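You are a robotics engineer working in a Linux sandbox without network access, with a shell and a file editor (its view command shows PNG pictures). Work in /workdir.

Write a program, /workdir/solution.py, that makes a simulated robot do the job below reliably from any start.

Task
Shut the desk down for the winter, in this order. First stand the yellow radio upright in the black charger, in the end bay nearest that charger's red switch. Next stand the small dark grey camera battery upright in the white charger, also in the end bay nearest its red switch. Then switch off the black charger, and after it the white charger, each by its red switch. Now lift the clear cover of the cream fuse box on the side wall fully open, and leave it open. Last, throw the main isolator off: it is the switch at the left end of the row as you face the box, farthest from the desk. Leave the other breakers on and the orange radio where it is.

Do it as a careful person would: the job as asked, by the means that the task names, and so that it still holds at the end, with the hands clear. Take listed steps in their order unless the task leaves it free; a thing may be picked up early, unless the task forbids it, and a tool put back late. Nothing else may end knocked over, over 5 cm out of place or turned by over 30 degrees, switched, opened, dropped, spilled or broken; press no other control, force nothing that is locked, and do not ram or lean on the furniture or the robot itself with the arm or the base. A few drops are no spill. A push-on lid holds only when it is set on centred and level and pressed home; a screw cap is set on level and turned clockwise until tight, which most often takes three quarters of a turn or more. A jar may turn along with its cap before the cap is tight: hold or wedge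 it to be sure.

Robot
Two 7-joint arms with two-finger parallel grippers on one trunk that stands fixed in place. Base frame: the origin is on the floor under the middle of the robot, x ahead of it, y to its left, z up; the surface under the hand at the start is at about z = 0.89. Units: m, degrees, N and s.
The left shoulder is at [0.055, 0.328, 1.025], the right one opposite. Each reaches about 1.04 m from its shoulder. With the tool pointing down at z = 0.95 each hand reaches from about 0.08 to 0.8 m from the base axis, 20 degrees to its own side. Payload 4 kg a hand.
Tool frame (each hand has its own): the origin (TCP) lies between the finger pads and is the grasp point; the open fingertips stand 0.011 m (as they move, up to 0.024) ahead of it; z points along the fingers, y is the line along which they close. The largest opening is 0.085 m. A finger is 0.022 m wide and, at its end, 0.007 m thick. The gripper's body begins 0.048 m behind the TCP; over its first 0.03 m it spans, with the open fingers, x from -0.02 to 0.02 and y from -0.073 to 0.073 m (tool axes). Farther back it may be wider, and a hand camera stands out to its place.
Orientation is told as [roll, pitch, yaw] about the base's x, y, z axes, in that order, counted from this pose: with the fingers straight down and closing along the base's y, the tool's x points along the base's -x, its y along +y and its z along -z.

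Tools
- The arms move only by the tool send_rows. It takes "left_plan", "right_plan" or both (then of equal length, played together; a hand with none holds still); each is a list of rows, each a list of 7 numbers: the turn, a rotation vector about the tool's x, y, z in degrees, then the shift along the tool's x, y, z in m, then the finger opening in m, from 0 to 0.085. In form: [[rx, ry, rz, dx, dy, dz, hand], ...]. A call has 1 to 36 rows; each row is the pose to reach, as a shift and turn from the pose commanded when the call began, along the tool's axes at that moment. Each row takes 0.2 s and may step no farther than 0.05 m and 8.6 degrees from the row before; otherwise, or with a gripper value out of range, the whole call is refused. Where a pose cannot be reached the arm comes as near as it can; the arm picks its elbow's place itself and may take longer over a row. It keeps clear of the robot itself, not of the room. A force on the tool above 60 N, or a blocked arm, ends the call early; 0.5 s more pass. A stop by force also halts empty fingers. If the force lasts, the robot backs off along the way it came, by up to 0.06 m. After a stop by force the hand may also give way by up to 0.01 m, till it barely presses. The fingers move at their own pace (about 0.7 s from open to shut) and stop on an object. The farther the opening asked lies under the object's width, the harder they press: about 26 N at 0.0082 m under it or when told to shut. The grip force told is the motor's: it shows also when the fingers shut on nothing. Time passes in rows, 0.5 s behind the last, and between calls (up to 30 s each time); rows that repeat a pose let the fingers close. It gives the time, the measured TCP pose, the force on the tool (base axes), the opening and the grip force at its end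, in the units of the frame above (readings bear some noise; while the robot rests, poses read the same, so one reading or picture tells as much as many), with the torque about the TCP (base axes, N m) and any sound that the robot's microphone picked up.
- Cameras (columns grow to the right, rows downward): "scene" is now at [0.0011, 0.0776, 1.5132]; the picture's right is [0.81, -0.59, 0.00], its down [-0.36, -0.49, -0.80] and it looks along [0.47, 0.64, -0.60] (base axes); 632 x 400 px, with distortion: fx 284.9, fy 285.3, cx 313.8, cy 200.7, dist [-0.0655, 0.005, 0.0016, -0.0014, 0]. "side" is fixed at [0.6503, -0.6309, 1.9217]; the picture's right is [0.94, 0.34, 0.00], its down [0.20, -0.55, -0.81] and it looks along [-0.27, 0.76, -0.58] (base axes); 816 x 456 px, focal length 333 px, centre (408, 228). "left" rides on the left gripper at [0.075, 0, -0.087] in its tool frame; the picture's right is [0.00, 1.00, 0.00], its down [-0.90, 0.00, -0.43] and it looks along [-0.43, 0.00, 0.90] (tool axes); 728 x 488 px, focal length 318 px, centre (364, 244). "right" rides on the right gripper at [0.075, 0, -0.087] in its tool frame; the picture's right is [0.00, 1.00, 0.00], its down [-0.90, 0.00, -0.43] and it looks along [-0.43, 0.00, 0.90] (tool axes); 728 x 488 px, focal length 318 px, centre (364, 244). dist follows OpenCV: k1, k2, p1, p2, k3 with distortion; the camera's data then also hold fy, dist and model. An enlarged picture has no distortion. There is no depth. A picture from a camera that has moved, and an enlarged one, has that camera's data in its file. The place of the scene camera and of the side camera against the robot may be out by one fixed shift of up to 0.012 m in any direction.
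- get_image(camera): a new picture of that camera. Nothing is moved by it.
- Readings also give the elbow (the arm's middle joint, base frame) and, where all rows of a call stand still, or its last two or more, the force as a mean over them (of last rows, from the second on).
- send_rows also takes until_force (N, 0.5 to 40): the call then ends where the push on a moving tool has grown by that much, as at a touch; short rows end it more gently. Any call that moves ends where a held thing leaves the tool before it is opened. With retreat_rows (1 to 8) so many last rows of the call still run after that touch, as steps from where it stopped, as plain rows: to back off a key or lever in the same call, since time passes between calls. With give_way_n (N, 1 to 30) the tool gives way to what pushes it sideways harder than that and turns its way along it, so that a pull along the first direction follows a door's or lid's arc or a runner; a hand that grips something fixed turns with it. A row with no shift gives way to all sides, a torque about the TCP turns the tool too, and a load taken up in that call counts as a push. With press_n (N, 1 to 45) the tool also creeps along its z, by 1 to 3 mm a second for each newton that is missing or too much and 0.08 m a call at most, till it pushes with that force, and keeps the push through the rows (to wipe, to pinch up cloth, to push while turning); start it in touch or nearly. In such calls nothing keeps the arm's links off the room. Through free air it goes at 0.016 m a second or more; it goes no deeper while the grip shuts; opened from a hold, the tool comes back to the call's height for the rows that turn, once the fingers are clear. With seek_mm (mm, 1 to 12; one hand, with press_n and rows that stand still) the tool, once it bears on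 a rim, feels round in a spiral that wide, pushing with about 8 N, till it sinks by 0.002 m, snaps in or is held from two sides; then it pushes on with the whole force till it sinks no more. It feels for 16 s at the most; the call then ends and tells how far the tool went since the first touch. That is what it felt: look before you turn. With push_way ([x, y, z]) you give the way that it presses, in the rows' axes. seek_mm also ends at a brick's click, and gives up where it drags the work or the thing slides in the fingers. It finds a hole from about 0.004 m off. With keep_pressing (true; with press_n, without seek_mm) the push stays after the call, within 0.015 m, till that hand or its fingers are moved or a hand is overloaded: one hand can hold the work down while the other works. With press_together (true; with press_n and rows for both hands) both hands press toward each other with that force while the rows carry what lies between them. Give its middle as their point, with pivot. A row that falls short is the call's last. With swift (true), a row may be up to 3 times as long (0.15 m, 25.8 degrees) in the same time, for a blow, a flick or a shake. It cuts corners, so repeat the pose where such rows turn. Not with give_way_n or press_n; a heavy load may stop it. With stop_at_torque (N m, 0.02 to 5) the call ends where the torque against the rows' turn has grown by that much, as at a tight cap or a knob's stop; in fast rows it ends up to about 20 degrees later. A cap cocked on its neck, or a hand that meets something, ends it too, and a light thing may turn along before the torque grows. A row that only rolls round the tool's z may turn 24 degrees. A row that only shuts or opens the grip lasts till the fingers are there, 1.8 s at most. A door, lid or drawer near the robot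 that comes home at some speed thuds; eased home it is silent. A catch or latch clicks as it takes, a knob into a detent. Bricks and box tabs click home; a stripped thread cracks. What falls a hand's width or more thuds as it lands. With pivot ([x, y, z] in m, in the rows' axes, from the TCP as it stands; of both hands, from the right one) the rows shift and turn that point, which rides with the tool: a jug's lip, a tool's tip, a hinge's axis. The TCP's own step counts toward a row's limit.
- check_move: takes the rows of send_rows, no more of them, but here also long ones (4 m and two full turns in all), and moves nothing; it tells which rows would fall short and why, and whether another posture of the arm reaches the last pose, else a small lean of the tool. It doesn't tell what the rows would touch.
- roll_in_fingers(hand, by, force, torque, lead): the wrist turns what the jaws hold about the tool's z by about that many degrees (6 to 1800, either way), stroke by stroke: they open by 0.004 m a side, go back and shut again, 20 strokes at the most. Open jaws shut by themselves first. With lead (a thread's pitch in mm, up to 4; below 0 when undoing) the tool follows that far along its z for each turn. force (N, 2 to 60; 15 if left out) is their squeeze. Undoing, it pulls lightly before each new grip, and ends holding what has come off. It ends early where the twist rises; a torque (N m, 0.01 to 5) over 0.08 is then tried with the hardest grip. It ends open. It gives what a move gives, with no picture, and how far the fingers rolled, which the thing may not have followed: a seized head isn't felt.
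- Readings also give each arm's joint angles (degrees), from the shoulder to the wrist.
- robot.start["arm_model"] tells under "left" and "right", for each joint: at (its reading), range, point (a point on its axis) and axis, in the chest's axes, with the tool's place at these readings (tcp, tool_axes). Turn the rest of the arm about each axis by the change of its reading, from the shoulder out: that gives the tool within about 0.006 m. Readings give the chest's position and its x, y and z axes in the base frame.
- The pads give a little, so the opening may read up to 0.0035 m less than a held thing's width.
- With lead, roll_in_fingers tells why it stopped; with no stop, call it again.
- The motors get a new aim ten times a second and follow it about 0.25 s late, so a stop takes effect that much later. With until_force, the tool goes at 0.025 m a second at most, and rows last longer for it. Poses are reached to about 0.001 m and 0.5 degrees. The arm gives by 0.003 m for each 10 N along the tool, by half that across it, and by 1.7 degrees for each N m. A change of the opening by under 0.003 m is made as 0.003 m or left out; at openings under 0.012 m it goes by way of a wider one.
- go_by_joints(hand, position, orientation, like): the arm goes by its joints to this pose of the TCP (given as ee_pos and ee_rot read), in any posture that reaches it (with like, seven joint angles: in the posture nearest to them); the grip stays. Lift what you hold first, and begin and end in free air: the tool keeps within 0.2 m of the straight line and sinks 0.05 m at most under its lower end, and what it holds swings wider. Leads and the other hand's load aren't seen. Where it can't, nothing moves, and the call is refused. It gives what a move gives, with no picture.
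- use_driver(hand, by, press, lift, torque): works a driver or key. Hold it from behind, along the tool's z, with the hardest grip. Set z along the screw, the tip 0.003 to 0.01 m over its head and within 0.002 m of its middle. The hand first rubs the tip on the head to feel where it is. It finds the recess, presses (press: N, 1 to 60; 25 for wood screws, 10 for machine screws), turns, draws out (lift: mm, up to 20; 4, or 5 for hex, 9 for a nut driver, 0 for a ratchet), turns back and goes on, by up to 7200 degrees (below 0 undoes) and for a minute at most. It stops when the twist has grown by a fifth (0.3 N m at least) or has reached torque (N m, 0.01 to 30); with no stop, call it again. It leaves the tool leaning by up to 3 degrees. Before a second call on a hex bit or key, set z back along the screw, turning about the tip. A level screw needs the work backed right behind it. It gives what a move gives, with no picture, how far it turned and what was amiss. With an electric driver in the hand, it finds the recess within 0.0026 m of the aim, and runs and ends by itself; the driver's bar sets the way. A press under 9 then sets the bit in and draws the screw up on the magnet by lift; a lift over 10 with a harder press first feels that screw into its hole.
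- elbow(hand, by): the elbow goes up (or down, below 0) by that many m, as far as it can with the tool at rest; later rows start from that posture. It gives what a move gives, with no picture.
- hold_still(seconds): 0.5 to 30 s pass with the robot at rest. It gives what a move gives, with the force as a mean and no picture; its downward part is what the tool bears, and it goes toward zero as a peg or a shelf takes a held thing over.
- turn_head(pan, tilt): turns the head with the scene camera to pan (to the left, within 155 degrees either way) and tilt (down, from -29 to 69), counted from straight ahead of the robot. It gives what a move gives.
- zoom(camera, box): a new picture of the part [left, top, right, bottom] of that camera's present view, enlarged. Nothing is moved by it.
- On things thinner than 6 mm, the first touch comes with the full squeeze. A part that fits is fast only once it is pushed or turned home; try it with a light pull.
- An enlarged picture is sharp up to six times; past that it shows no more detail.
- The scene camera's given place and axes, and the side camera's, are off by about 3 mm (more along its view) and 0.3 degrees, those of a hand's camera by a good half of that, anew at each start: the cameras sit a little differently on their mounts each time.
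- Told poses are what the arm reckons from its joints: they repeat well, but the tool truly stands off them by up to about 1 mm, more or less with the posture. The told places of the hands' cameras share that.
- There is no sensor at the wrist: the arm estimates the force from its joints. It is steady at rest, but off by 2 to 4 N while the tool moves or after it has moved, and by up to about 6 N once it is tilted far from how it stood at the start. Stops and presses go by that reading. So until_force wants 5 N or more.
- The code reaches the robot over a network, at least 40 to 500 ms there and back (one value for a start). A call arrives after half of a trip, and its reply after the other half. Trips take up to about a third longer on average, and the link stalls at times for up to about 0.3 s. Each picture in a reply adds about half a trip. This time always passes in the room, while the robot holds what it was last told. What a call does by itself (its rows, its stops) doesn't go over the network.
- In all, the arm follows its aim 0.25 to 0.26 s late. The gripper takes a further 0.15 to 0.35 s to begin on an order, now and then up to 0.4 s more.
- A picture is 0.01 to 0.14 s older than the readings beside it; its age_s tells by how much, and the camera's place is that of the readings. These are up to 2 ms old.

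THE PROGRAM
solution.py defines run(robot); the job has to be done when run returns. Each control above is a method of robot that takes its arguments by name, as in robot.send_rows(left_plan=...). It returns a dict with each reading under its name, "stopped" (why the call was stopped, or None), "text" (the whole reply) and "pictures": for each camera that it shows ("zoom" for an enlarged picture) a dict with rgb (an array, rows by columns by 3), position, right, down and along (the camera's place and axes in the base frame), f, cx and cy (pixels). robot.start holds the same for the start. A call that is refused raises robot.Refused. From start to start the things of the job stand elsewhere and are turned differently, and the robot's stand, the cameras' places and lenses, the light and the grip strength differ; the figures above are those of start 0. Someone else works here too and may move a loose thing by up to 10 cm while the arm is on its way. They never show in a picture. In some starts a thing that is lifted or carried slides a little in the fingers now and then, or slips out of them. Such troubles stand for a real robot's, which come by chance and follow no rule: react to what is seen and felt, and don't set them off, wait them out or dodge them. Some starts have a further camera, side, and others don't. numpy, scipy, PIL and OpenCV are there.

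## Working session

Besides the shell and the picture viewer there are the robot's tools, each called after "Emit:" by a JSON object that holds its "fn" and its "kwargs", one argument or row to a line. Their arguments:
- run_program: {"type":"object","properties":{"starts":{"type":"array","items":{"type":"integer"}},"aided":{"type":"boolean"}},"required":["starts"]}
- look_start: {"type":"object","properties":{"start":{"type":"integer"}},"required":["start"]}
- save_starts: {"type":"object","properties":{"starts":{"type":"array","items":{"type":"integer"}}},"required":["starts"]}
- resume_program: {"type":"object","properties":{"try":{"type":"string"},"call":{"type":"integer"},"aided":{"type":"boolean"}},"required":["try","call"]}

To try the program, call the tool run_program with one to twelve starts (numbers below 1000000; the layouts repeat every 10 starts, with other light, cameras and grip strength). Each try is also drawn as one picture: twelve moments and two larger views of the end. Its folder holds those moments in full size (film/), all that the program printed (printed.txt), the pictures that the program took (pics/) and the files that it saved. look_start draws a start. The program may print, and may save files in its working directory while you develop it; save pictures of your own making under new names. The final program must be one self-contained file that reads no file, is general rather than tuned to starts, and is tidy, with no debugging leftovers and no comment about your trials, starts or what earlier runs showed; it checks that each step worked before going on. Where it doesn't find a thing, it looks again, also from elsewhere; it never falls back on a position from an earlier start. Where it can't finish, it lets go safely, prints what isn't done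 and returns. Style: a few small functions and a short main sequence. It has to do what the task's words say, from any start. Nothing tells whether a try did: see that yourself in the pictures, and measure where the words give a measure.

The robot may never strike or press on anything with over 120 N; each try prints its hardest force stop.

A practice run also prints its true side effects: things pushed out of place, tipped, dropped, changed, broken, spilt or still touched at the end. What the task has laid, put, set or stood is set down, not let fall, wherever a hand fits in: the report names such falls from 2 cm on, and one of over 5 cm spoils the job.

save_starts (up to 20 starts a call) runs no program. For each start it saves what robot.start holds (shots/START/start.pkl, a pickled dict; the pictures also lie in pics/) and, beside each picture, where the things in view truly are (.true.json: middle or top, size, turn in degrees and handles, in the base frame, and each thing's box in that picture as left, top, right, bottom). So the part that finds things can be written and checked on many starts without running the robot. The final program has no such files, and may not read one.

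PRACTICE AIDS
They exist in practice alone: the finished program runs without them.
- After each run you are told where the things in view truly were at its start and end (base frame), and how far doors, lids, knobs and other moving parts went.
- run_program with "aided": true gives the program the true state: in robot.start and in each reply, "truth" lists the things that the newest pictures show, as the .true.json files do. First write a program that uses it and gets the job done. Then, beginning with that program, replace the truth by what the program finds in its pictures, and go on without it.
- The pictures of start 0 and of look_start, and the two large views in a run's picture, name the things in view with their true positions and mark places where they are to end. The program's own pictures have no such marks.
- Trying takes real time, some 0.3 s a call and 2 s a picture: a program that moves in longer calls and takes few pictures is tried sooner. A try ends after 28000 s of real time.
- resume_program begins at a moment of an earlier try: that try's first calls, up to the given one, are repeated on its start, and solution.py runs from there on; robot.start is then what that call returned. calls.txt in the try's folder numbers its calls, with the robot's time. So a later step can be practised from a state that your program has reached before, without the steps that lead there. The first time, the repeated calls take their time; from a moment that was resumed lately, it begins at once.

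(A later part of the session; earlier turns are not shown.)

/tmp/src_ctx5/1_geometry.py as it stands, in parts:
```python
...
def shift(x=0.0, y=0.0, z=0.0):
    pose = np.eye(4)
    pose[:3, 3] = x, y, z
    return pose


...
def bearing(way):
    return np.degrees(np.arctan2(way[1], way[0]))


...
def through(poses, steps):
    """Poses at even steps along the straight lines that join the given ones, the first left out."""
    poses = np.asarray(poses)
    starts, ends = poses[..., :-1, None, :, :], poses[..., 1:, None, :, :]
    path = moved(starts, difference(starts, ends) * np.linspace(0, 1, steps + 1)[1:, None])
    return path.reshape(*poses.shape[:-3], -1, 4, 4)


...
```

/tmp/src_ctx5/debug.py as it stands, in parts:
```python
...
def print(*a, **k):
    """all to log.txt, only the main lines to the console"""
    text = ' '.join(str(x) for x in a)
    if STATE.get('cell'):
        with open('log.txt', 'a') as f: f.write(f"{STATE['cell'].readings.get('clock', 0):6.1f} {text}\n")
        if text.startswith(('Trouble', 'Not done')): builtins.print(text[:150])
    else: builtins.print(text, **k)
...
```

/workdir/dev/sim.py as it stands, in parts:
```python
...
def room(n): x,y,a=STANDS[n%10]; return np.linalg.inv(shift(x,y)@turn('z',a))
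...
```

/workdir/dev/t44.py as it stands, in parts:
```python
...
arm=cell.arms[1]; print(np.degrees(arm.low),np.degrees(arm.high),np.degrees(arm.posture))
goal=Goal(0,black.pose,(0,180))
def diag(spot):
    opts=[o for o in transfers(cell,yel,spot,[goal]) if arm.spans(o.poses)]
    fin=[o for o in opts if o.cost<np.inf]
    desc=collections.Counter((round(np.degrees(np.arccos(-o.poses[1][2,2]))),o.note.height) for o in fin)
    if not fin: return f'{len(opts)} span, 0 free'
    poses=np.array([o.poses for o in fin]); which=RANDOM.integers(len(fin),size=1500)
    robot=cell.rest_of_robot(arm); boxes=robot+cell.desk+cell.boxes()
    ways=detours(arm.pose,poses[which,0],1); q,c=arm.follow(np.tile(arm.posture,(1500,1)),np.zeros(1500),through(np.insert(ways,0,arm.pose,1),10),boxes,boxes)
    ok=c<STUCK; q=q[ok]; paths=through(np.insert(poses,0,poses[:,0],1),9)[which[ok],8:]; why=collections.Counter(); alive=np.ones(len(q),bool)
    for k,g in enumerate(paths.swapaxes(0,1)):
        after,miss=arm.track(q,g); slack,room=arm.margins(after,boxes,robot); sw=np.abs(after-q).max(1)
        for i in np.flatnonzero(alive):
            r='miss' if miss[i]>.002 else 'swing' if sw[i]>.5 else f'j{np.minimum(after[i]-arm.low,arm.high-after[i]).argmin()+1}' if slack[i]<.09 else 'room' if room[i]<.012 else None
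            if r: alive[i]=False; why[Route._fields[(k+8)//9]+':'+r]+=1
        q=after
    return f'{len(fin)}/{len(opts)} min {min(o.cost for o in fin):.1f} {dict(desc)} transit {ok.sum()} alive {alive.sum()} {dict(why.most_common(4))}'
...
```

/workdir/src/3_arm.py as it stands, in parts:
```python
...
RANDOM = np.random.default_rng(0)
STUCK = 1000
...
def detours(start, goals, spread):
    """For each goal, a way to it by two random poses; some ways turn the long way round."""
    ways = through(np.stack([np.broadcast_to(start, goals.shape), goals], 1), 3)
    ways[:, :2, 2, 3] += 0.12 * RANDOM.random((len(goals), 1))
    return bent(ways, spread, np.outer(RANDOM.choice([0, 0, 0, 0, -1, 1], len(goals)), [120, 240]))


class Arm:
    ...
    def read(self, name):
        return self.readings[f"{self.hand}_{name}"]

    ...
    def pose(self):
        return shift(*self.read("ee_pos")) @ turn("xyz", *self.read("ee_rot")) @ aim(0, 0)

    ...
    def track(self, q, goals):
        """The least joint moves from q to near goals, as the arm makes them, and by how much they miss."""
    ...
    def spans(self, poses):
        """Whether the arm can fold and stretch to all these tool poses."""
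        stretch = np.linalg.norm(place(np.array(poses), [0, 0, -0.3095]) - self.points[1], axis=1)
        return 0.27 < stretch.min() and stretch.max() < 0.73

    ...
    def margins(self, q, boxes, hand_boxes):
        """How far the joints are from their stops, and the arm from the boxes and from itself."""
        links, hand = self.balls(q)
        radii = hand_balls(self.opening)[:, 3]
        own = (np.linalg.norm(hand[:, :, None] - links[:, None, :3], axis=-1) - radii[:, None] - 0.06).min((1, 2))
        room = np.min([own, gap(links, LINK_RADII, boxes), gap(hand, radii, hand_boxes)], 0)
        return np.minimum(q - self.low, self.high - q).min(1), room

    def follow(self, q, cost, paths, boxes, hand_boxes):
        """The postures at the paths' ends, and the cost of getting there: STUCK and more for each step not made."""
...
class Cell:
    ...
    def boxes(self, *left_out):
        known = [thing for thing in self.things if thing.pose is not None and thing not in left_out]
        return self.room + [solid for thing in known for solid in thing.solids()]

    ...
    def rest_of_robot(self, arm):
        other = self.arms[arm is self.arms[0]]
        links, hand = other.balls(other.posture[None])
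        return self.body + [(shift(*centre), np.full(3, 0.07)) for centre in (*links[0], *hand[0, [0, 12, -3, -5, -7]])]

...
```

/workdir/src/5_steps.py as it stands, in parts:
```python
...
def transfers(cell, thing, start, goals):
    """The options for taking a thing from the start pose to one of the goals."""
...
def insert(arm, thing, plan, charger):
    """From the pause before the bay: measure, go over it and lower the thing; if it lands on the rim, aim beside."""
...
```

```bash
cd /workdir; cat src/t_gbj.py; grep -l go_by_joints runs/*/calls.txt | head; for f in $(grep -l go_by_joints runs/*/calls.txt | tail -2); do d=$(dirname $f); echo $d; head -c 2500 $d/printed.txt; done
```

```text
def run(robot):
    c=Cell(robot); a=c.arms[0]; np.set_printoptions(precision=2,suppress=True,linewidth=200)
    def go(q,tag=''):
        q=np.array(q,float); q0=a.posture; t=a.readings['clock']; pose=a.forward(np.radians(q)[None])[0][0]
        P=a.forward(np.linspace(q0,np.radians(q),12))[0][:,:3,3]
        ang=Rotation.from_matrix((pose @ aim(0, 0))[:3, :3]).as_euler("xyz", degrees=True)
        try:
            a.readings.update(robot.go_by_joints(hand='left',position=pose[:3,3].tolist(),orientation=ang.tolist(),like=q.tolist())); m='ok %.1f'%(a.readings['clock']-t)
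        except robot.Refused as e: m='REF'
        print(tag,q.round(),m,np.degrees(a.posture).round(),'sink %.3f'%(min(P[0,2],P[-1,2])-P[:,2].min()),'dev %.2f'%np.linalg.norm(P-np.linspace(P[0],P[-1],12),axis=1).max())
        return m!='REF'
    Q=[[-89,-14,-74,95,-40,62,-160],[-72,-13,-65,101,-65,33,-164],[-58,-12,-65,107,-59,8,-164],[-45,-11,-64,114,-54,-17,-164],[-55,-4,-41,126,-55,-53,-154],[-64,3,-17,138,-56,-90,-145],
       [-64,3,-17,110,-56,-60,-145],[-40,20,-60,100,-56,-20,-145],[0,20,-110,100,-56,30,-120],[20,25,-130,120,-60,80,-100],[29,35,-133,140,-67,112,-95],[20,25,-130,120,-100,80,-100],[40,30,-150,120,-130,70,-80],[52,44,-170,129,-143,67,-65]]
    for q in Q:
        if not go(q):
            if go(q,'again'): continue
            q0=np.degrees(a.posture)
            for k in(0.25,0.5,0.75,1): go(q0+(q-q0)*k,k)
runs/003_start10/calls.txt
runs/004_start10/calls.txt
runs/006_start20/calls.txt
runs/007_start20/calls.txt
runs/008_start20/calls.txt
runs/009_start20/calls.txt
runs/010_start20/calls.txt
runs/011_start30/calls.txt
runs/011_start31/calls.txt
runs/011_start32/calls.txt
runs/011_start38
[-102.5, -4.1, -21.6, 81.7, -1.8, 102.0, -144.3] [0.061, 0.2971, 1.444] [-106.7, -14.5, -83.3, 89.9, -14.6, 91.8, -157.2] 5.6
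[-104.7, -4.0, -23.6, 81.7, -1.9, 101.9, -144.3] [0.0619, -0.2979, 1.4441] [-109.7, -22.0, -76.3, 89.9, -21.5, 95.1, -147.6] 10.9
(0, 70) 26.8
(-25, 85) 32.5
(30, 85) 47.2
runs/011_start39
[-35.8, -6.6, 35.9, 83.3, 3.9, 101.9, 162.1] [0.02, 0.309, 1.4429] [109.1, -33.3, 66.6, 92.8, 30.8, 100.1, 139.5] 12.7
[-15.6, -9.7, 50.1, 83.6, 7.8, 102.5, -158.0] [-0.0059, -0.32, 1.4398] [116.9, -42.0, 60.0, 92.7, 37.4, 107.4, 128.2] 39.8
Traceback (most recent call last):
  File "solution.py", line 341, in run
    a,p,n=c.begin(list(looks(foot,0.45,(0,-15,15,-30,30,45))),0.0,[c.arms[0]]); print(n,c.readings['clock']); keep(robot.get_image(camera=a.hand),a.hand,'wall')
          ~~~~~~~^^^^^^^^^^^^^^^^^^^^^^^^^^^^^^^^^^^^^^^^^^^^^^^^^^^^^^^^^^^^^
  File "solution.py", line 311, in begin
    arm.travel(posture, self.around(arm))
    ~~~~~~~~~~^^^^^^^^^^^^^^^^^^^^^^^^^^^
  File "solution.py", line 219, in travel
    for q in self.route(goal, boxes):
             ~~~~~~~~~~^^^^^^^^^^^^^
  File "solution.py", line 214, in route
    raise Trouble(f"no free way for the {self.hand} arm")
<run_path>.Trouble: no free way for the left arm
```

```bash
cd /workdir/dev; cat > t45.py <<'E'
exec(open('/workdir/dev/t44.py').read().split('def diag')[0])
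spot=black.pose@shift(-.27,-.2,-.025)
fin=[o for o in transfers(cell,yel,spot,[goal]) if arm.spans(o.poses) and o.cost<np.inf]
poses=np.array([o.poses for o in fin]); robot=cell.rest_of_robot(arm); boxes=robot+cell.desk+cell.boxes()
print(arm.pose[:3,3],bearing(arm.pose[:3,0]),poses[0,0][:3,3],bearing(poses[0,0][:3,0]))
for spread in (.5,1,2):
    N=3000; which=RANDOM.integers(len(fin),size=N); ways=detours(arm.pose,poses[which,0],spread); q=np.tile(arm.posture,(N,1)); why=collections.Counter(); alive=np.ones(N,bool)
    for k,g in enumerate(through(np.insert(ways,0,arm.pose,1),10).swapaxes(0,1)):
        after,miss=arm.track(q,g); slack,room=arm.margins(after,boxes,boxes); sw=np.abs(after-q).max(1)
        for i in np.flatnonzero(alive):
            r='miss' if miss[i]>.002 else 'swing' if sw[i]>.5 else f'j{np.minimum(after[i]-arm.low,arm.high-after[i]).argmin()+1}' if slack[i]<.09 else 'room' if room[i]<.012 else None
            if r: alive[i]=False; why[f'{k//10}:'+r]+=1
        q=after
    print(spread,alive.sum(),why.most_common(8)); print(np.degrees(q[alive][:6]).round())
# random IK
q=RANDOM.uniform(arm.low,arm.high,(3000,7)); G=np.tile(poses[0,0],(3000,1,1))
for _ in range(15):
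    q2,miss=arm.track(q,G); q=q+np.clip(q2-q,-.5,.5)
q=(q+np.pi)%(2*np.pi)-np.pi; slack,room=arm.margins(q,boxes,boxes); ok=(miss<.001)&(slack>.09)&(room>.012)
qq,c=arm.follow(q[ok],np.zeros(ok.sum()),np.tile(through(poses[0],9),(ok.sum(),1,1,1)),boxes,robot)
print(ok.sum(),(c<STUCK).sum()); A=np.degrees(q[ok][c<STUCK]).round(); print(A[np.argsort(A[:,0])][::max(1,len(A)//14)])
E
OMP_NUM_THREADS=1 python3 t45.py
```

```text
[-175. -126. -175.    2. -175. -117. -175.] [175. 126. 175. 145. 175. 117. 175.] [ -27.83   -7.48   41.97   83.31    5.12  102.23 -109.36]
[ 0.12 -0.6   1.2 ] 179.99999974388714 [ 0.55 -0.28  1.03] 135.0
0.5 3 [('1:j7', 1068), ('0:j7', 844), ('0:j6', 389), ('0:room', 275), ('1:room', 225), ('1:j6', 105), ('2:j7', 52), ('2:room', 31)]
[[  65.   27.   34.  115.   65.   52.   52.]
 [  43.   25.    4.  114.   73.   65.   47.]
 [  31.   26.  -13.  113. -104.  -72. -136.]]
1 6 [('0:j7', 849), ('1:j7', 642), ('0:j6', 588), ('0:room', 482), ('1:room', 183), ('1:j6', 93), ('2:j7', 81), ('2:room', 33)]
[[  22.   24.  -22.  111.   75.   72.   50.]
 [  18.   25.  -28.  111. -104.  -75. -131.]
 [  30.   23.  -11.  111.   72.   68.   51.]
 [  31.   23.  -10.  111.   72.   67.   52.]
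 [  68.   28.   38.  115.   64.   51.   53.]
 [  51.   25.   15.  114.   70.   61.   48.]]
2 7 [('0:j6', 865), ('0:j7', 695), ('0:room', 652), ('1:j7', 335), ('1:room', 145), ('1:j6', 77), ('0:miss', 49), ('2:j7', 42)]
[[  30.   23.  -11.  111. -108.  -68. -129.]
 [  17.   29.  -32.  113.   81.   81.   42.]
 [  30.   23.  -11.  111. -108.  -68. -129.]
 [  37.   25.   -4.  114.   75.   68.   45.]
 [  33.   23.   -7.  111.   71.   67.   52.]
 [  47.   22.   11.  112.   67.   60.   55.]]
579 426
[[-106.  -91.  -51.  110.  109.  -69.   -4.]
 [ -99.  -40. -109.  110. -151.  -32.  -91.]
 [ -97.  -72.  -72.  110.  130.  -44.  -19.]
 [ -95.  -67.  -77.  110.  139.  -38.  -27.]
 [  -4.   39.  -65.  110.  -94.  -98. -135.]
 [   2.   32.  -52.  110.   82.   88.   47.]
 [  11.   27.  -38.  111. -102.  -80. -132.]
 [  22.   24.  -21.  111.   74.   72.   50.]
 [  36.   22.   -4.  111. -110.  -65. -128.]
 [  50.   22.   16.  112.   66.   58.   56.]
 [  62.   24.   31.  112. -119.  -52. -121.]
 [  79.   88.  126.  113.  114.  -64.   -5.]
 [  85.   37.   71.  113.   35.   34.   83.]
 [  87.   72.  109.  113.  -49.   44.  161.]
 [  89.   64.  102.  113.  144.  -36.  -31.]]
```

```bash
cd /workdir && wc -l src/*.py && cat src/1_geometry.py src/2_view.py
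```

```text
  104 src/1_geometry.py
  120 src/2_view.py
  287 src/3_arm.py
  257 src/4_things.py
  409 src/5_steps.py
   50 src/debug.py
   18 src/t_gbj.py
   16 src/t_lie.py
   38 src/t_phys.py
    8 src/t_slip.py
   29 src/t_survey.py
   24 src/t_tog.py
   16 src/t_way.py
 1376 total
"""Shut the desk down: dock the radio and the battery, switch both chargers off,
open the fuse box and throw its main isolator.

Poses are 4x4 matrices in the base frame; lengths are in m, angles in degrees (joints in rad).
"""
from collections import namedtuple
from contextlib import suppress
from dataclasses import dataclass
from itertools import product, zip_longest
from math import dist

import cv2
import numpy as np
from scipy.ndimage import map_coordinates
from scipy.optimize import least_squares
from scipy.spatial.transform import Rotation
from scipy.special import softmax

DESK = 0.89
BASE = np.eye(4)
ALL = (-3, 3)


class Trouble(Exception):
    """A step did not work."""


class OutOfReach(Trouble):
    """No arm can make the move."""


# ---------------------------------------------------------------- geometry

def shift(x=0.0, y=0.0, z=0.0):
    pose = np.eye(4)
    pose[:3, 3] = x, y, z
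    return pose


def turn(axes, *angles):
    pose = np.eye(4)
    pose[:3, :3] = Rotation.from_euler(axes, [angles], degrees=True).as_matrix()[0]
    return pose


def aim(azimuth, tilt):
    """Fingers swung from straight down by tilt towards azimuth; the camera hangs below them."""
    return turn("yz", 180 - tilt, azimuth)


def bearing(way):
    return np.degrees(np.arctan2(way[1], way[0]))


def place(pose, points):
    """Points given in a pose's frame (or in each of many poses' frames), in the outer frame."""
    origin = pose[..., :3, 3] if np.ndim(points) == 1 else pose[..., None, :3, 3]
    return np.asarray(points) @ pose[..., :3, :3].swapaxes(-1, -2) + origin


def difference(a, b):
    """The turn (rotation vector) and the shift from pose a to pose b along a's axes, as a row of six."""
    step = np.linalg.inv(a) @ b
    spin = Rotation.from_matrix(step[..., :3, :3].reshape(-1, 3, 3)).as_rotvec(degrees=True)
    return np.concatenate([spin.reshape(*step.shape[:-2], 3), step[..., :3, 3]], -1)


def moved(pose, rows):
    """The pose after such a row (or after each of many)."""
    step = np.zeros((*rows.shape[:-1], 4, 4)) + np.eye(4)
    spin = Rotation.from_rotvec(rows[..., :3].reshape(-1, 3), degrees=True)
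    step[..., :3, :3], step[..., :3, 3] = spin.as_matrix().reshape(*rows.shape[:-1], 3, 3), rows[..., 3:]
    return pose @ step


def apart(a, b):
    """The angle and the distance between two poses."""
    return np.linalg.norm(difference(a, b).reshape(2, 3), axis=1)


def through(poses, steps):
    """Poses at even steps along the straight lines that join the given ones, the first left out."""
    poses = np.asarray(poses)
    starts, ends = poses[..., :-1, None, :, :], poses[..., 1:, None, :, :]
    path = moved(starts, difference(starts, ends) * np.linspace(0, 1, steps + 1)[1:, None])
    return path.reshape(*poses.shape[:-3], -1, 4, 4)


def box(pose, xs, ys, zs):
    """A box given by its spans in a pose's frame, as (middle pose, half sizes)."""
    low, high = np.transpose([xs, ys, zs])
    return pose @ shift(*(low + high) / 2), (high - low) / 2


def gap(centres, radii, boxes):
    """The least distance from each set of balls to the boxes."""
    points = centres.reshape(-1, 3).T
    least = np.ones(points.shape[1])
    for pose, half in boxes:
        out = (np.abs(pose[:3, :3].T @ (points - pose[:3, 3:])) - half[:, None]).clip(0)
        least = np.minimum(least, np.einsum("ij,ij->j", out, out))
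    return (np.sqrt(least).reshape(centres.shape[:-1]) - radii).min(-1)


# ---------------------------------------------------------------- pictures

Blob = namedtuple("Blob", "pixels middle")


class View:
    """One picture: its colours, and where its pixels look."""

    def __init__(self, picture):
        self.rgb = picture["rgb"].astype(np.float32) / 255
        self.hue, self.saturation, self.value = cv2.split(
            cv2.cvtColor(cv2.GaussianBlur(self.rgb, (0, 0), 0.7), cv2.COLOR_RGB2HSV))
        self.pose = shift(*picture["position"])
        self.pose[:3, :3] = np.transpose([picture[axis] for axis in ("right", "down", "along")])
        self.origin, self.size = self.pose[:3, 3], np.array(self.rgb.shape[1::-1])
        self.focus, self.centre = picture["f"], np.array([picture["cx"], picture["cy"]]) - 0.5

    def zoom(self, robot, camera, middle=None, share=1.0):
        """A new picture of this camera: the part around a pixel that spans a share of its view."""
        half = self.size * np.clip(share, 0.17, 1) / 2
        middle = np.clip(self.size / 2 if middle is None else middle, half, self.size - half)
        reply = robot.zoom(camera=camera, box=np.r_[middle - half, middle + half].round().astype(int).tolist())
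        noted(reply)  #D
        return View(reply["pictures"]["zoom"])

    def pixels(self, points):
        seen = place(np.linalg.inv(self.pose), points)
        return self.centre + self.focus * seen[..., :2] / np.maximum(seen[..., 2:], 1e-3)

    def rays(self, pixels):
        rays = np.insert((pixels - self.centre) / self.focus, 2, 1, axis=-1) @ self.pose[:3, :3].T
        return rays / np.linalg.norm(rays, axis=-1, keepdims=True)

    def meet(self, pixels, point, normal=(0, 0, 1)):
        """Where the pixels' rays meet the plane through a point."""
        rays = self.rays(pixels)
        return self.origin + rays * (np.dot(point - self.origin, normal) / (rays @ normal))[..., None]

    def at(self, image, points):
        """An image's values where the points show; zero outside it."""
        return map_coordinates(image.astype(np.float32), np.moveaxis(self.pixels(points), -1, 0)[::-1], order=1)

    def blobs(self, mask, least):
        """The mask's patches that show whole and have at least so many pixels, the largest first."""
        mask = cv2.morphologyEx(mask.astype(np.uint8), cv2.MORPH_CLOSE, np.ones((3, 3)))
        _, labels, stats, middles = cv2.connectedComponentsWithStats(mask)
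        found = []
        for k in 1 + np.argsort(-stats[1:, 4])[:60]:
            if stats[k, 4] >= least:
                pixels = np.argwhere(labels == k)[:, ::-1]
                if pixels.min() > 0 and (pixels < self.size - 1).all():
                    found.append(Blob(pixels, middles[k]))
        return found

    def tangents(self, blob):
        """Outward normals of planes through the camera that touch a blob all round."""
        angles = np.linspace(0, 2 * np.pi, 48, endpoint=False)
        ways = np.c_[np.cos(angles), np.sin(angles)]
        reach = ((blob.pixels - self.centre) @ ways.T).max(0) + 0.9
        normals = np.c_[ways, -reach / self.focus] @ self.pose[:3, :3].T
        return normals / np.linalg.norm(normals, axis=1, keepdims=True)

    def hued(self, low, high, saturation):
        return ((self.hue - low) % 360 < high - low) & (self.saturation > saturation) & (self.value > 0.1)

    def yellow(self):
        return self.hued(32, 65, 0.72)

    def orange(self):
        return self.hued(13, 30, 0.74)

    def wood(self):
        return self.hued(15, 38, 0.25) & (self.saturation < 0.72)

    def dark_grey(self, lightest=0.65):
        """Darker and less coloured than the wood."""
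        wood = self.wood() & (self.value > np.median(self.value) / 2)
        value, chroma = (part / (part[wood].mean() if wood.any() else 1e-3)
                         for part in (self.value + 0.01, self.value * self.saturation + 0.01))
        return (value < lightest) & (chroma < 0.5) & (value + chroma < 1)

    def near_black(self):
        return self.dark_grey(0.45)

    def darkness(self):
        return 1 - np.log(self.value + 0.03)

    def vividness(self):
        return 1 + 1.5 * self.value * self.saturation / (self.value + 0.1)

    def reddish(self):
        """Redder than what is around it, as a red thing is even behind tinted plastic."""
        red, green, blue = cv2.split(cv2.GaussianBlur(self.rgb, (0, 0), 1) + 0.02)
        redness = (128 + 120 * (red - green) / (red + green)).astype(np.uint8)
        return (redness > cv2.medianBlur(redness, 101) + 9.0) & (red - green > 1.5 * (green - blue))

    def lamps(self):
        """The bright cores within a green glow."""
        red, green, blue = cv2.split(self.rgb)
        glow = cv2.GaussianBlur((green - 1.1 * np.maximum(red, blue)).clip(0), (0, 0), 2)
        brightest = cv2.dilate(green, np.ones((41, 41)))
        return (cv2.dilate(glow, np.ones((5, 5))) > 0.004) & (green > np.maximum(0.55, 0.87 * brightest))


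def settle(pose, frame, spreads, errors):
    """The pose moved, within about the spreads along a frame's axes, to where its errors are least."""
    rest = np.linalg.inv(frame) @ pose
    free = np.diag(spreads)[np.nonzero(spreads)]
    fit = least_squares(lambda x: np.r_[errors(moved(frame, x @ free) @ rest), x], np.zeros(len(free)),
                        loss="soft_l1", max_nfev=25)
    return moved(frame, fit.x @ free) @ rest


def crossing(origins, rays):
    """The point nearest to the rays, and by how much the worst one misses it."""
    across = np.eye(3) - np.einsum("ni,nj->nij", rays, rays)
    point = np.linalg.solve(across.sum(0), np.einsum("nij,nj->i", across, origins))
    return point, np.linalg.norm(np.cross(point - origins, rays), axis=1).max()
```

```bash
cd /workdir && cat src/3_arm.py
```

```text
# ---------------------------------------------------------------- the arms

RANDOM = np.random.default_rng(0)
STUCK = 1000
SQUEEZE = 0.012
LINK_RADII = np.array([0.055, 0.055, 0.055, 0.078, 0.055, 0.055, 0.055, 0.068])
Option = namedtuple("Option", "cost poses opening note")


def tip(opening):
    """How far the fingertips stand ahead of the TCP."""
    return np.sqrt(0.057 ** 2 - (opening / 2 - 0.005) ** 2) - 0.033


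def hand_balls(opening):
    """Rows of x, y, z and radius that wrap the gripper, its camera and the wrist."""
    y, z = opening / 2, tip(opening)
    half = [(x, y + 0.004, z - back, 0.005) for x in (-0.0075, 0.0075) for back in (0.0035, 0.016, 0.03)]
    half += [(x, y + 0.014, z - 0.046, 0.014) for x in (-0.008, 0.008)]
    half += [(0, 0.03 + y * 0.6, -0.04, 0.022), (0, 0.046 + y * 0.25, -0.062, 0.024),
             (0, 0.02, -0.075, 0.028), (0.057, 0.03, -0.152, 0.026)]
    middle = [(0, 0, -back, 0.044) for back in (0.105, 0.14, 0.18, 0.22)]
    middle += [(0, 0, -0.265, 0.052), (0.085, 0, -0.097, 0.025), (0.055, 0, -0.105, 0.018)]
    return np.array(half + [(x, -y, z, r) for x, y, z, r in half] + middle)


def bent(ways, spreads, rolls=0):
    """The ways with their first two poses moved at random, and turned about the vertical by the rolls."""
    scatter = RANDOM.normal(size=(len(ways), 1, 6)) + 0.5 * RANDOM.normal(size=(len(ways), 2, 6))
    scatter *= spreads * RANDOM.random((len(ways), 1, 1)) * [30, 30, 50, 0.12, 0.12, 0.12]
    scatter[..., 2] += rolls
    ways = ways.copy()
    ways[:, :2, :3, :3] = (moved(BASE, scatter) @ ways[:, :2])[..., :3, :3]
    ways[:, :2, :3, 3] += scatter[..., 3:]
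    return ways


def detours(start, goals, spread):
    """For each goal, a way to it by two random poses; some ways turn the long way round."""
    ways = through(np.stack([np.broadcast_to(start, goals.shape), goals], 1), 3)
    ways[:, :2, 2, 3] += 0.12 * RANDOM.random((len(goals), 1))
    return bent(ways, spread, np.outer(RANDOM.choice([0, 0, 0, 0, -1, 1], len(goals)), [120, 240]))


class Arm:
    """One arm's kinematics (for many postures at once) and its moves."""

    def __init__(self, robot, readings, hand):
        self.robot, self.readings, self.hand, self.opening = robot, readings, hand, 0.085
        model = readings["arm_model"][hand]
        chest = shift(*readings["chest position"])
        chest[:3, :3] = np.transpose(readings["chest axes"])
        self.zero = np.radians(model["at"])
        self.low, self.high = np.radians(model["range"]).T
        self.points = place(chest, model["point"])
        self.axes = np.array([chest[:3, :3] @ axis / np.linalg.norm(axis) for axis in model["axis"]])
        self.tool = chest @ shift(*model["tcp"])
        self.tool[:3, :3] = chest[:3, :3] @ np.transpose(model["tool_axes"])
        self.aside = shift(0.12, 0.6 if hand == "left" else -0.6, 1.2)
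        self.lens = View(readings["pictures"][hand])
        self.eye = np.linalg.inv(self.pose) @ self.lens.pose

    def read(self, name):
        return self.readings[f"{self.hand}_{name}"]

    @property
    def posture(self):
        return np.radians(self.read("joint angles"))

    @property
    def pose(self):
        return shift(*self.read("ee_pos")) @ turn("xyz", *self.read("ee_rot")) @ aim(0, 0)

    def forward(self, q):
        """Tool poses, joint points and joint axes."""
        chain, points, axes = np.tile(np.eye(4), (len(q), 1, 1)), [], []
        for point, axis, angle in zip(self.points, self.axes, (q - self.zero).T):
            points.append(place(chain, point))
            axes.append(chain[:, :3, :3] @ axis)
            chain[:, :3, :3] = chain[:, :3, :3] @ Rotation.from_rotvec(np.outer(angle, axis)).as_matrix()
            chain[:, :3, 3] = points[-1] - chain[:, :3, :3] @ point
        return chain @ self.tool, np.stack(points, 1), np.stack(axes, 1)

    def track(self, q, goals):
        """The least joint moves from q to near goals, as the arm makes them, and by how much they miss."""
        for _ in range(3):
            tools, points, axes = self.forward(q)
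            spin = Rotation.from_matrix(goals[:, :3, :3] @ tools[:, :3, :3].swapaxes(1, 2)).as_rotvec()
            miss = np.c_[goals[:, :3, 3] - tools[:, :3, 3], 0.3 * spin]
            rates = np.concatenate([np.cross(axes, tools[:, None, :3, 3] - points), 0.3 * axes], 2)
            step = rates @ np.linalg.solve(rates.swapaxes(1, 2) @ rates + 1e-4 * np.eye(6), miss[..., None])
            q = q + step[..., 0]
        return q, np.linalg.norm(miss, axis=1)

    def spans(self, poses):
        """Whether the arm can fold and stretch to all these tool poses."""
        stretch = np.linalg.norm(place(np.array(poses), [0, 0, -0.3095]) - self.points[1], axis=1)
        return 0.27 < stretch.min() and stretch.max() < 0.73

    def balls(self, q):
        """Centres of the balls that wrap the links, and of those that wrap the hand."""
        tools, points, _ = self.forward(q)
        shoulder, elbow, wrist = points[:, 1], points[:, 3], points[:, 5]
        links = [shoulder + (elbow - shoulder) * k for k in (0.4, 0.6, 0.8, 1)]
        links += [elbow + (wrist - elbow) * k for k in (0.25, 0.5, 0.75, 1)]
        return np.stack(links, 1), place(tools, hand_balls(self.opening)[:, :3])

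    def margins(self, q, boxes, hand_boxes):
        """How far the joints are from their stops, and the arm from the boxes and from itself."""
        links, hand = self.balls(q)
        radii = hand_balls(self.opening)[:, 3]
        own = (np.linalg.norm(hand[:, :, None] - links[:, None, :3], axis=-1) - radii[:, None] - 0.06).min((1, 2))
        room = np.min([own, gap(links, LINK_RADII, boxes), gap(hand, radii, hand_boxes)], 0)
        return np.minimum(q - self.low, self.high - q).min(1), room

    def follow(self, q, cost, paths, boxes, hand_boxes):
        """The postures at the paths' ends, and the cost of getting there: STUCK and more for each step not made."""
        q, cost, worst = q.copy(), cost.copy(), np.zeros(len(q))
        alive = np.flatnonzero(cost < STUCK)
        slack_now, room_now = self.margins(self.posture[None], boxes, hand_boxes)
        for count, goals in enumerate(paths.swapaxes(0, 1)):
            cost[cost >= STUCK] += 1
            if not len(alive):
                continue
            after, miss = self.track(q[alive], goals[alive])
            slack, room = self.margins(after, boxes, hand_boxes)
            swing = np.abs(after - q[alive])
            good = (miss < 0.002) & (swing.max(1) < 0.5) & (slack > min(0.09, slack_now[0] + 0.01 * (count - 1)))
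            good &= room > min(0.012, room_now[0] + 0.002 * (count - 1))
            strain = 2 * np.exp(-slack.clip(0) / 0.12) + 2 * np.exp(-room.clip(0) / 0.02) + swing.max(1)
            worst[alive] = np.maximum(worst[alive], strain)
            cost[alive] += np.where(good, 0.06 * swing.sum(1) + 0.02 * strain, STUCK)
            q[alive] = after
            alive = alive[good]
        return q, cost + worst

    def send(self, poses, pace=0.035, **limits):
        """Move through the poses along straight lines; tells why it stopped early, if it did."""
        path = [self.pose]
        for pose in poses:
            angle, distance = apart(path[-1], pose)
            path += list(through([path[-1], pose], 1 + int(max(distance / pace, angle / 7))))
        for first in range(0, len(path) - 1, 36):
            rows = difference(path[first], np.array(path[first + 1:first + 37])).tolist()
            plan = {f"{self.hand}_plan": [row + [self.opening] for row in rows]}
            self.readings.update(self.robot.send_rows(**plan, **limits))
            if self.readings["stopped"]:
                break
        return self.readings["stopped"]

    def move(self, *poses, **limits):
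        """Move through the poses and make sure of having arrived."""
        stopped = self.send(poses, **limits)
        angle, distance = apart(self.pose, poses[-1])
        if stopped or distance > 0.008 or angle > 3:
            raise Trouble(stopped or f"the {self.hand} hand fell {distance:.3f} m short")

    def grip(self, opening):
        if abs(opening - self.opening) > 0.001:
            self.opening = float(opening)
            self.readings.update(self.robot.send_rows(**{f"{self.hand}_plan": [[0] * 6 + [self.opening]] * 6}))

    def clasp(self, width):
        self.grip(width - SQUEEZE)

    def holds(self):
        """Whether the fingers have stopped on something of the width that they clasped."""
        return abs(self.read("gripper_width") - self.opening - SQUEEZE) < 0.005

    def view(self, point=None, size=None):
        """The hand camera's picture: all of it, or a part of about that size around a point."""
        if point is None:
            return self.lens.zoom(self.robot, self.hand)
        seen = place(np.linalg.inv(self.pose @ self.eye), point)
        middle = self.lens.pixels(place(self.lens.pose, seen))
        return self.lens.zoom(self.robot, self.hand, middle, size * self.lens.focus / seen[2] / self.lens.size[1])

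    def gaze(self, point, distance, attitude):
        """The tool pose with that attitude from which the camera has the point in sight, clear of the fingers."""
        return shift(*point) @ attitude @ shift(0.3 * distance, 0, -0.95 * distance) @ shift(*-self.eye[:3, 3])


class Cell:
    """The robot with both its arms, and what they must not touch."""

    def __init__(self, robot, things):
        self.robot, self.readings, self.things = robot, dict(robot.start), list(things)
        self.arms = [Arm(robot, self.readings, hand) for hand in ("left", "right")]
        self.lens = View(self.readings["pictures"]["scene"])
        self.body = [box(BASE, (-0.1, -0.01), (-0.045, 0.045), (0, 1.5)),
                     box(BASE, (-0.17, 0.06), (-0.115, 0.115), (1.44, 1.7))]
        self.body += [box(shift(*arm.points[0]), (-0.05, 0.05), (-0.05, 0.05), (-0.5, 0.18)) for arm in self.arms]
        self.side_wall = None
        self.desk = [box(BASE, ALL, ALL, (0, DESK))]
        self.room = [box(BASE, (0.15, 2), ALL, (0, DESK + 0.2)), box(BASE, (0.62, 2), ALL, ALL),
                     box(BASE, ALL, (0.8, 2), ALL), box(BASE, ALL, (-2, -0.8), ALL)]

    def view(self, pan, tilt):
        """The enlarged middle of what the head sees in that direction."""
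        self.readings.update(self.robot.turn_head(pan=float(pan), tilt=float(tilt)))
        return self.lens.zoom(self.robot, "scene", share=0.5)

    def loose(self, *left_out):
        return [thing for thing in self.things if isinstance(thing, Thing) and thing not in left_out]

    def boxes(self, *left_out):
        known = [thing for thing in self.things if thing.pose is not None and thing not in left_out]
        return self.room + [solid for thing in known for solid in thing.solids()]

    def risk(self, poses, balls, *left_out):
        """A cost for how near balls that ride on the tool come to anything; infinite if they touch it."""
        centres = place(through(poses, 12), balls[:, :3])
        desk, room = (gap(centres, balls[:, 3], boxes).min() for boxes in (self.desk, self.body + self.boxes(*left_out)))
        return 4 * np.exp(-room / 0.012) if min(desk, room) > 0 else np.inf

    def rest_of_robot(self, arm):
        other = self.arms[arm is self.arms[0]]
        links, hand = other.balls(other.posture[None])
        return self.body + [(shift(*centre), np.full(3, 0.07)) for centre in (*links[0], *hand[0, [0, 12, -3, -5, -7]])]

    def search(self, arm, options, avoid):
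        """Round by round, the arm's best (cost, arm, way, posture, option): new ways, and the best ones varied."""
        options = [option for option in options if option.cost < np.inf and arm.spans(option.poses)]
        poses, costs = np.array([option.poses for option in options]), np.array([option.cost for option in options], float)
        robot = self.rest_of_robot(arm)
        boxes, best = robot + self.desk + self.boxes(), ()
        for effort, spread in enumerate((0.5, 1, 1.5, 2, 2, 2.5, 2, 2.5) if options else ()):
            which = RANDOM.choice(len(options), 600, p=softmax(-costs / (1 + effort)))
            new = detours(arm.pose, poses[which, 0], spread)
            if len(best):
                which[:len(best)], new[:len(best)] = chosen[best], bent(ways[best], 0.3)
            chosen, ways = which, new
            paths = through(np.insert(ways, 0, arm.pose, 1), 10)
            q, cost = arm.follow(np.tile(arm.posture, (600, 1)), costs[chosen], paths, boxes, boxes)
            paths = through(np.insert(poses, 0, poses[:, 0], 1), 9)[chosen, 8:]
            cost = arm.follow(q, cost, paths, boxes + list(avoid), robot)[1]
            best = np.argsort(cost)[:30].repeat(8)
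            yield cost[best[0]], arm, ways[best[0]], q[best[0]], options[chosen[best[0]]]

    def choose(self, options, arms, avoid):
        """The best option that an arm can get to and go through: (arm, way there, posture there, option)."""
        least, best = min((option.cost for option in options), default=0), (STUCK,)
        for effort, found in enumerate(zip_longest(*(self.search(arm, options, avoid) for arm in arms))):
            best = min(best, *filter(None, found), key=lambda one: one[0])
            if best[0] < least + 3 + 1.5 * effort:
                break
        if len(best) == 1:
            raise OutOfReach("it is out of reach")
        print(f"   plan {best[1].hand} e{effort} cost {best[0]:.1f} own {best[4].cost:.1f}/{least:.1f} of {len(options)}")  #D
        return best[1:]

    def rehearse(self, options):
        """What the best of the options costs after one round of searching."""
        return min(next(self.search(arm, options, ()), (STUCK,))[0] for arm in self.arms)

    def reach(self, options, arms, avoid=()):
        """Choose among the options and take one of these arms to the first pose: (arm, the option's note)."""
        for _ in range(3):
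            arm, way, posture, option = self.choose(options, arms, avoid)
            arm.move(*way)
            if np.abs(arm.posture - posture).max() > 0.1: print("   off by", np.degrees(arm.posture - posture).round())  #D
            if np.abs(arm.posture - posture).max() < 0.25:
                break
            arms = [arm]
        arm.grip(option.opening)
        return arm, option.note

    def busy(self):
        return [arm for arm in self.arms if apart(arm.pose, arm.aside)[1] > 0.05]

    def rest(self):
        """Take the arms aside, out of the head's sight of the desk."""
        for arm in self.busy():
            options = [Option(0, [arm.aside @ aim(azimuth, 0)], arm.opening, None) for azimuth in range(0, 360, 45)]
            with suppress(OutOfReach):
                self.reach(options, [arm], [box(BASE, (0.27, 1), (-0.45, 0.45), (1, 2))])

    def begin(self, options):
        """Begin one of the options: with the arm that is at work if it can, or else afresh with either."""
        options = [option for option in options if option.cost < np.inf]
        if self.busy() and any(arm.spans(option.poses) for arm in self.arms for option in options):
            with suppress(OutOfReach):
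                return self.reach(options, self.busy())
            self.rest()
        return self.reach(options, self.arms)
```

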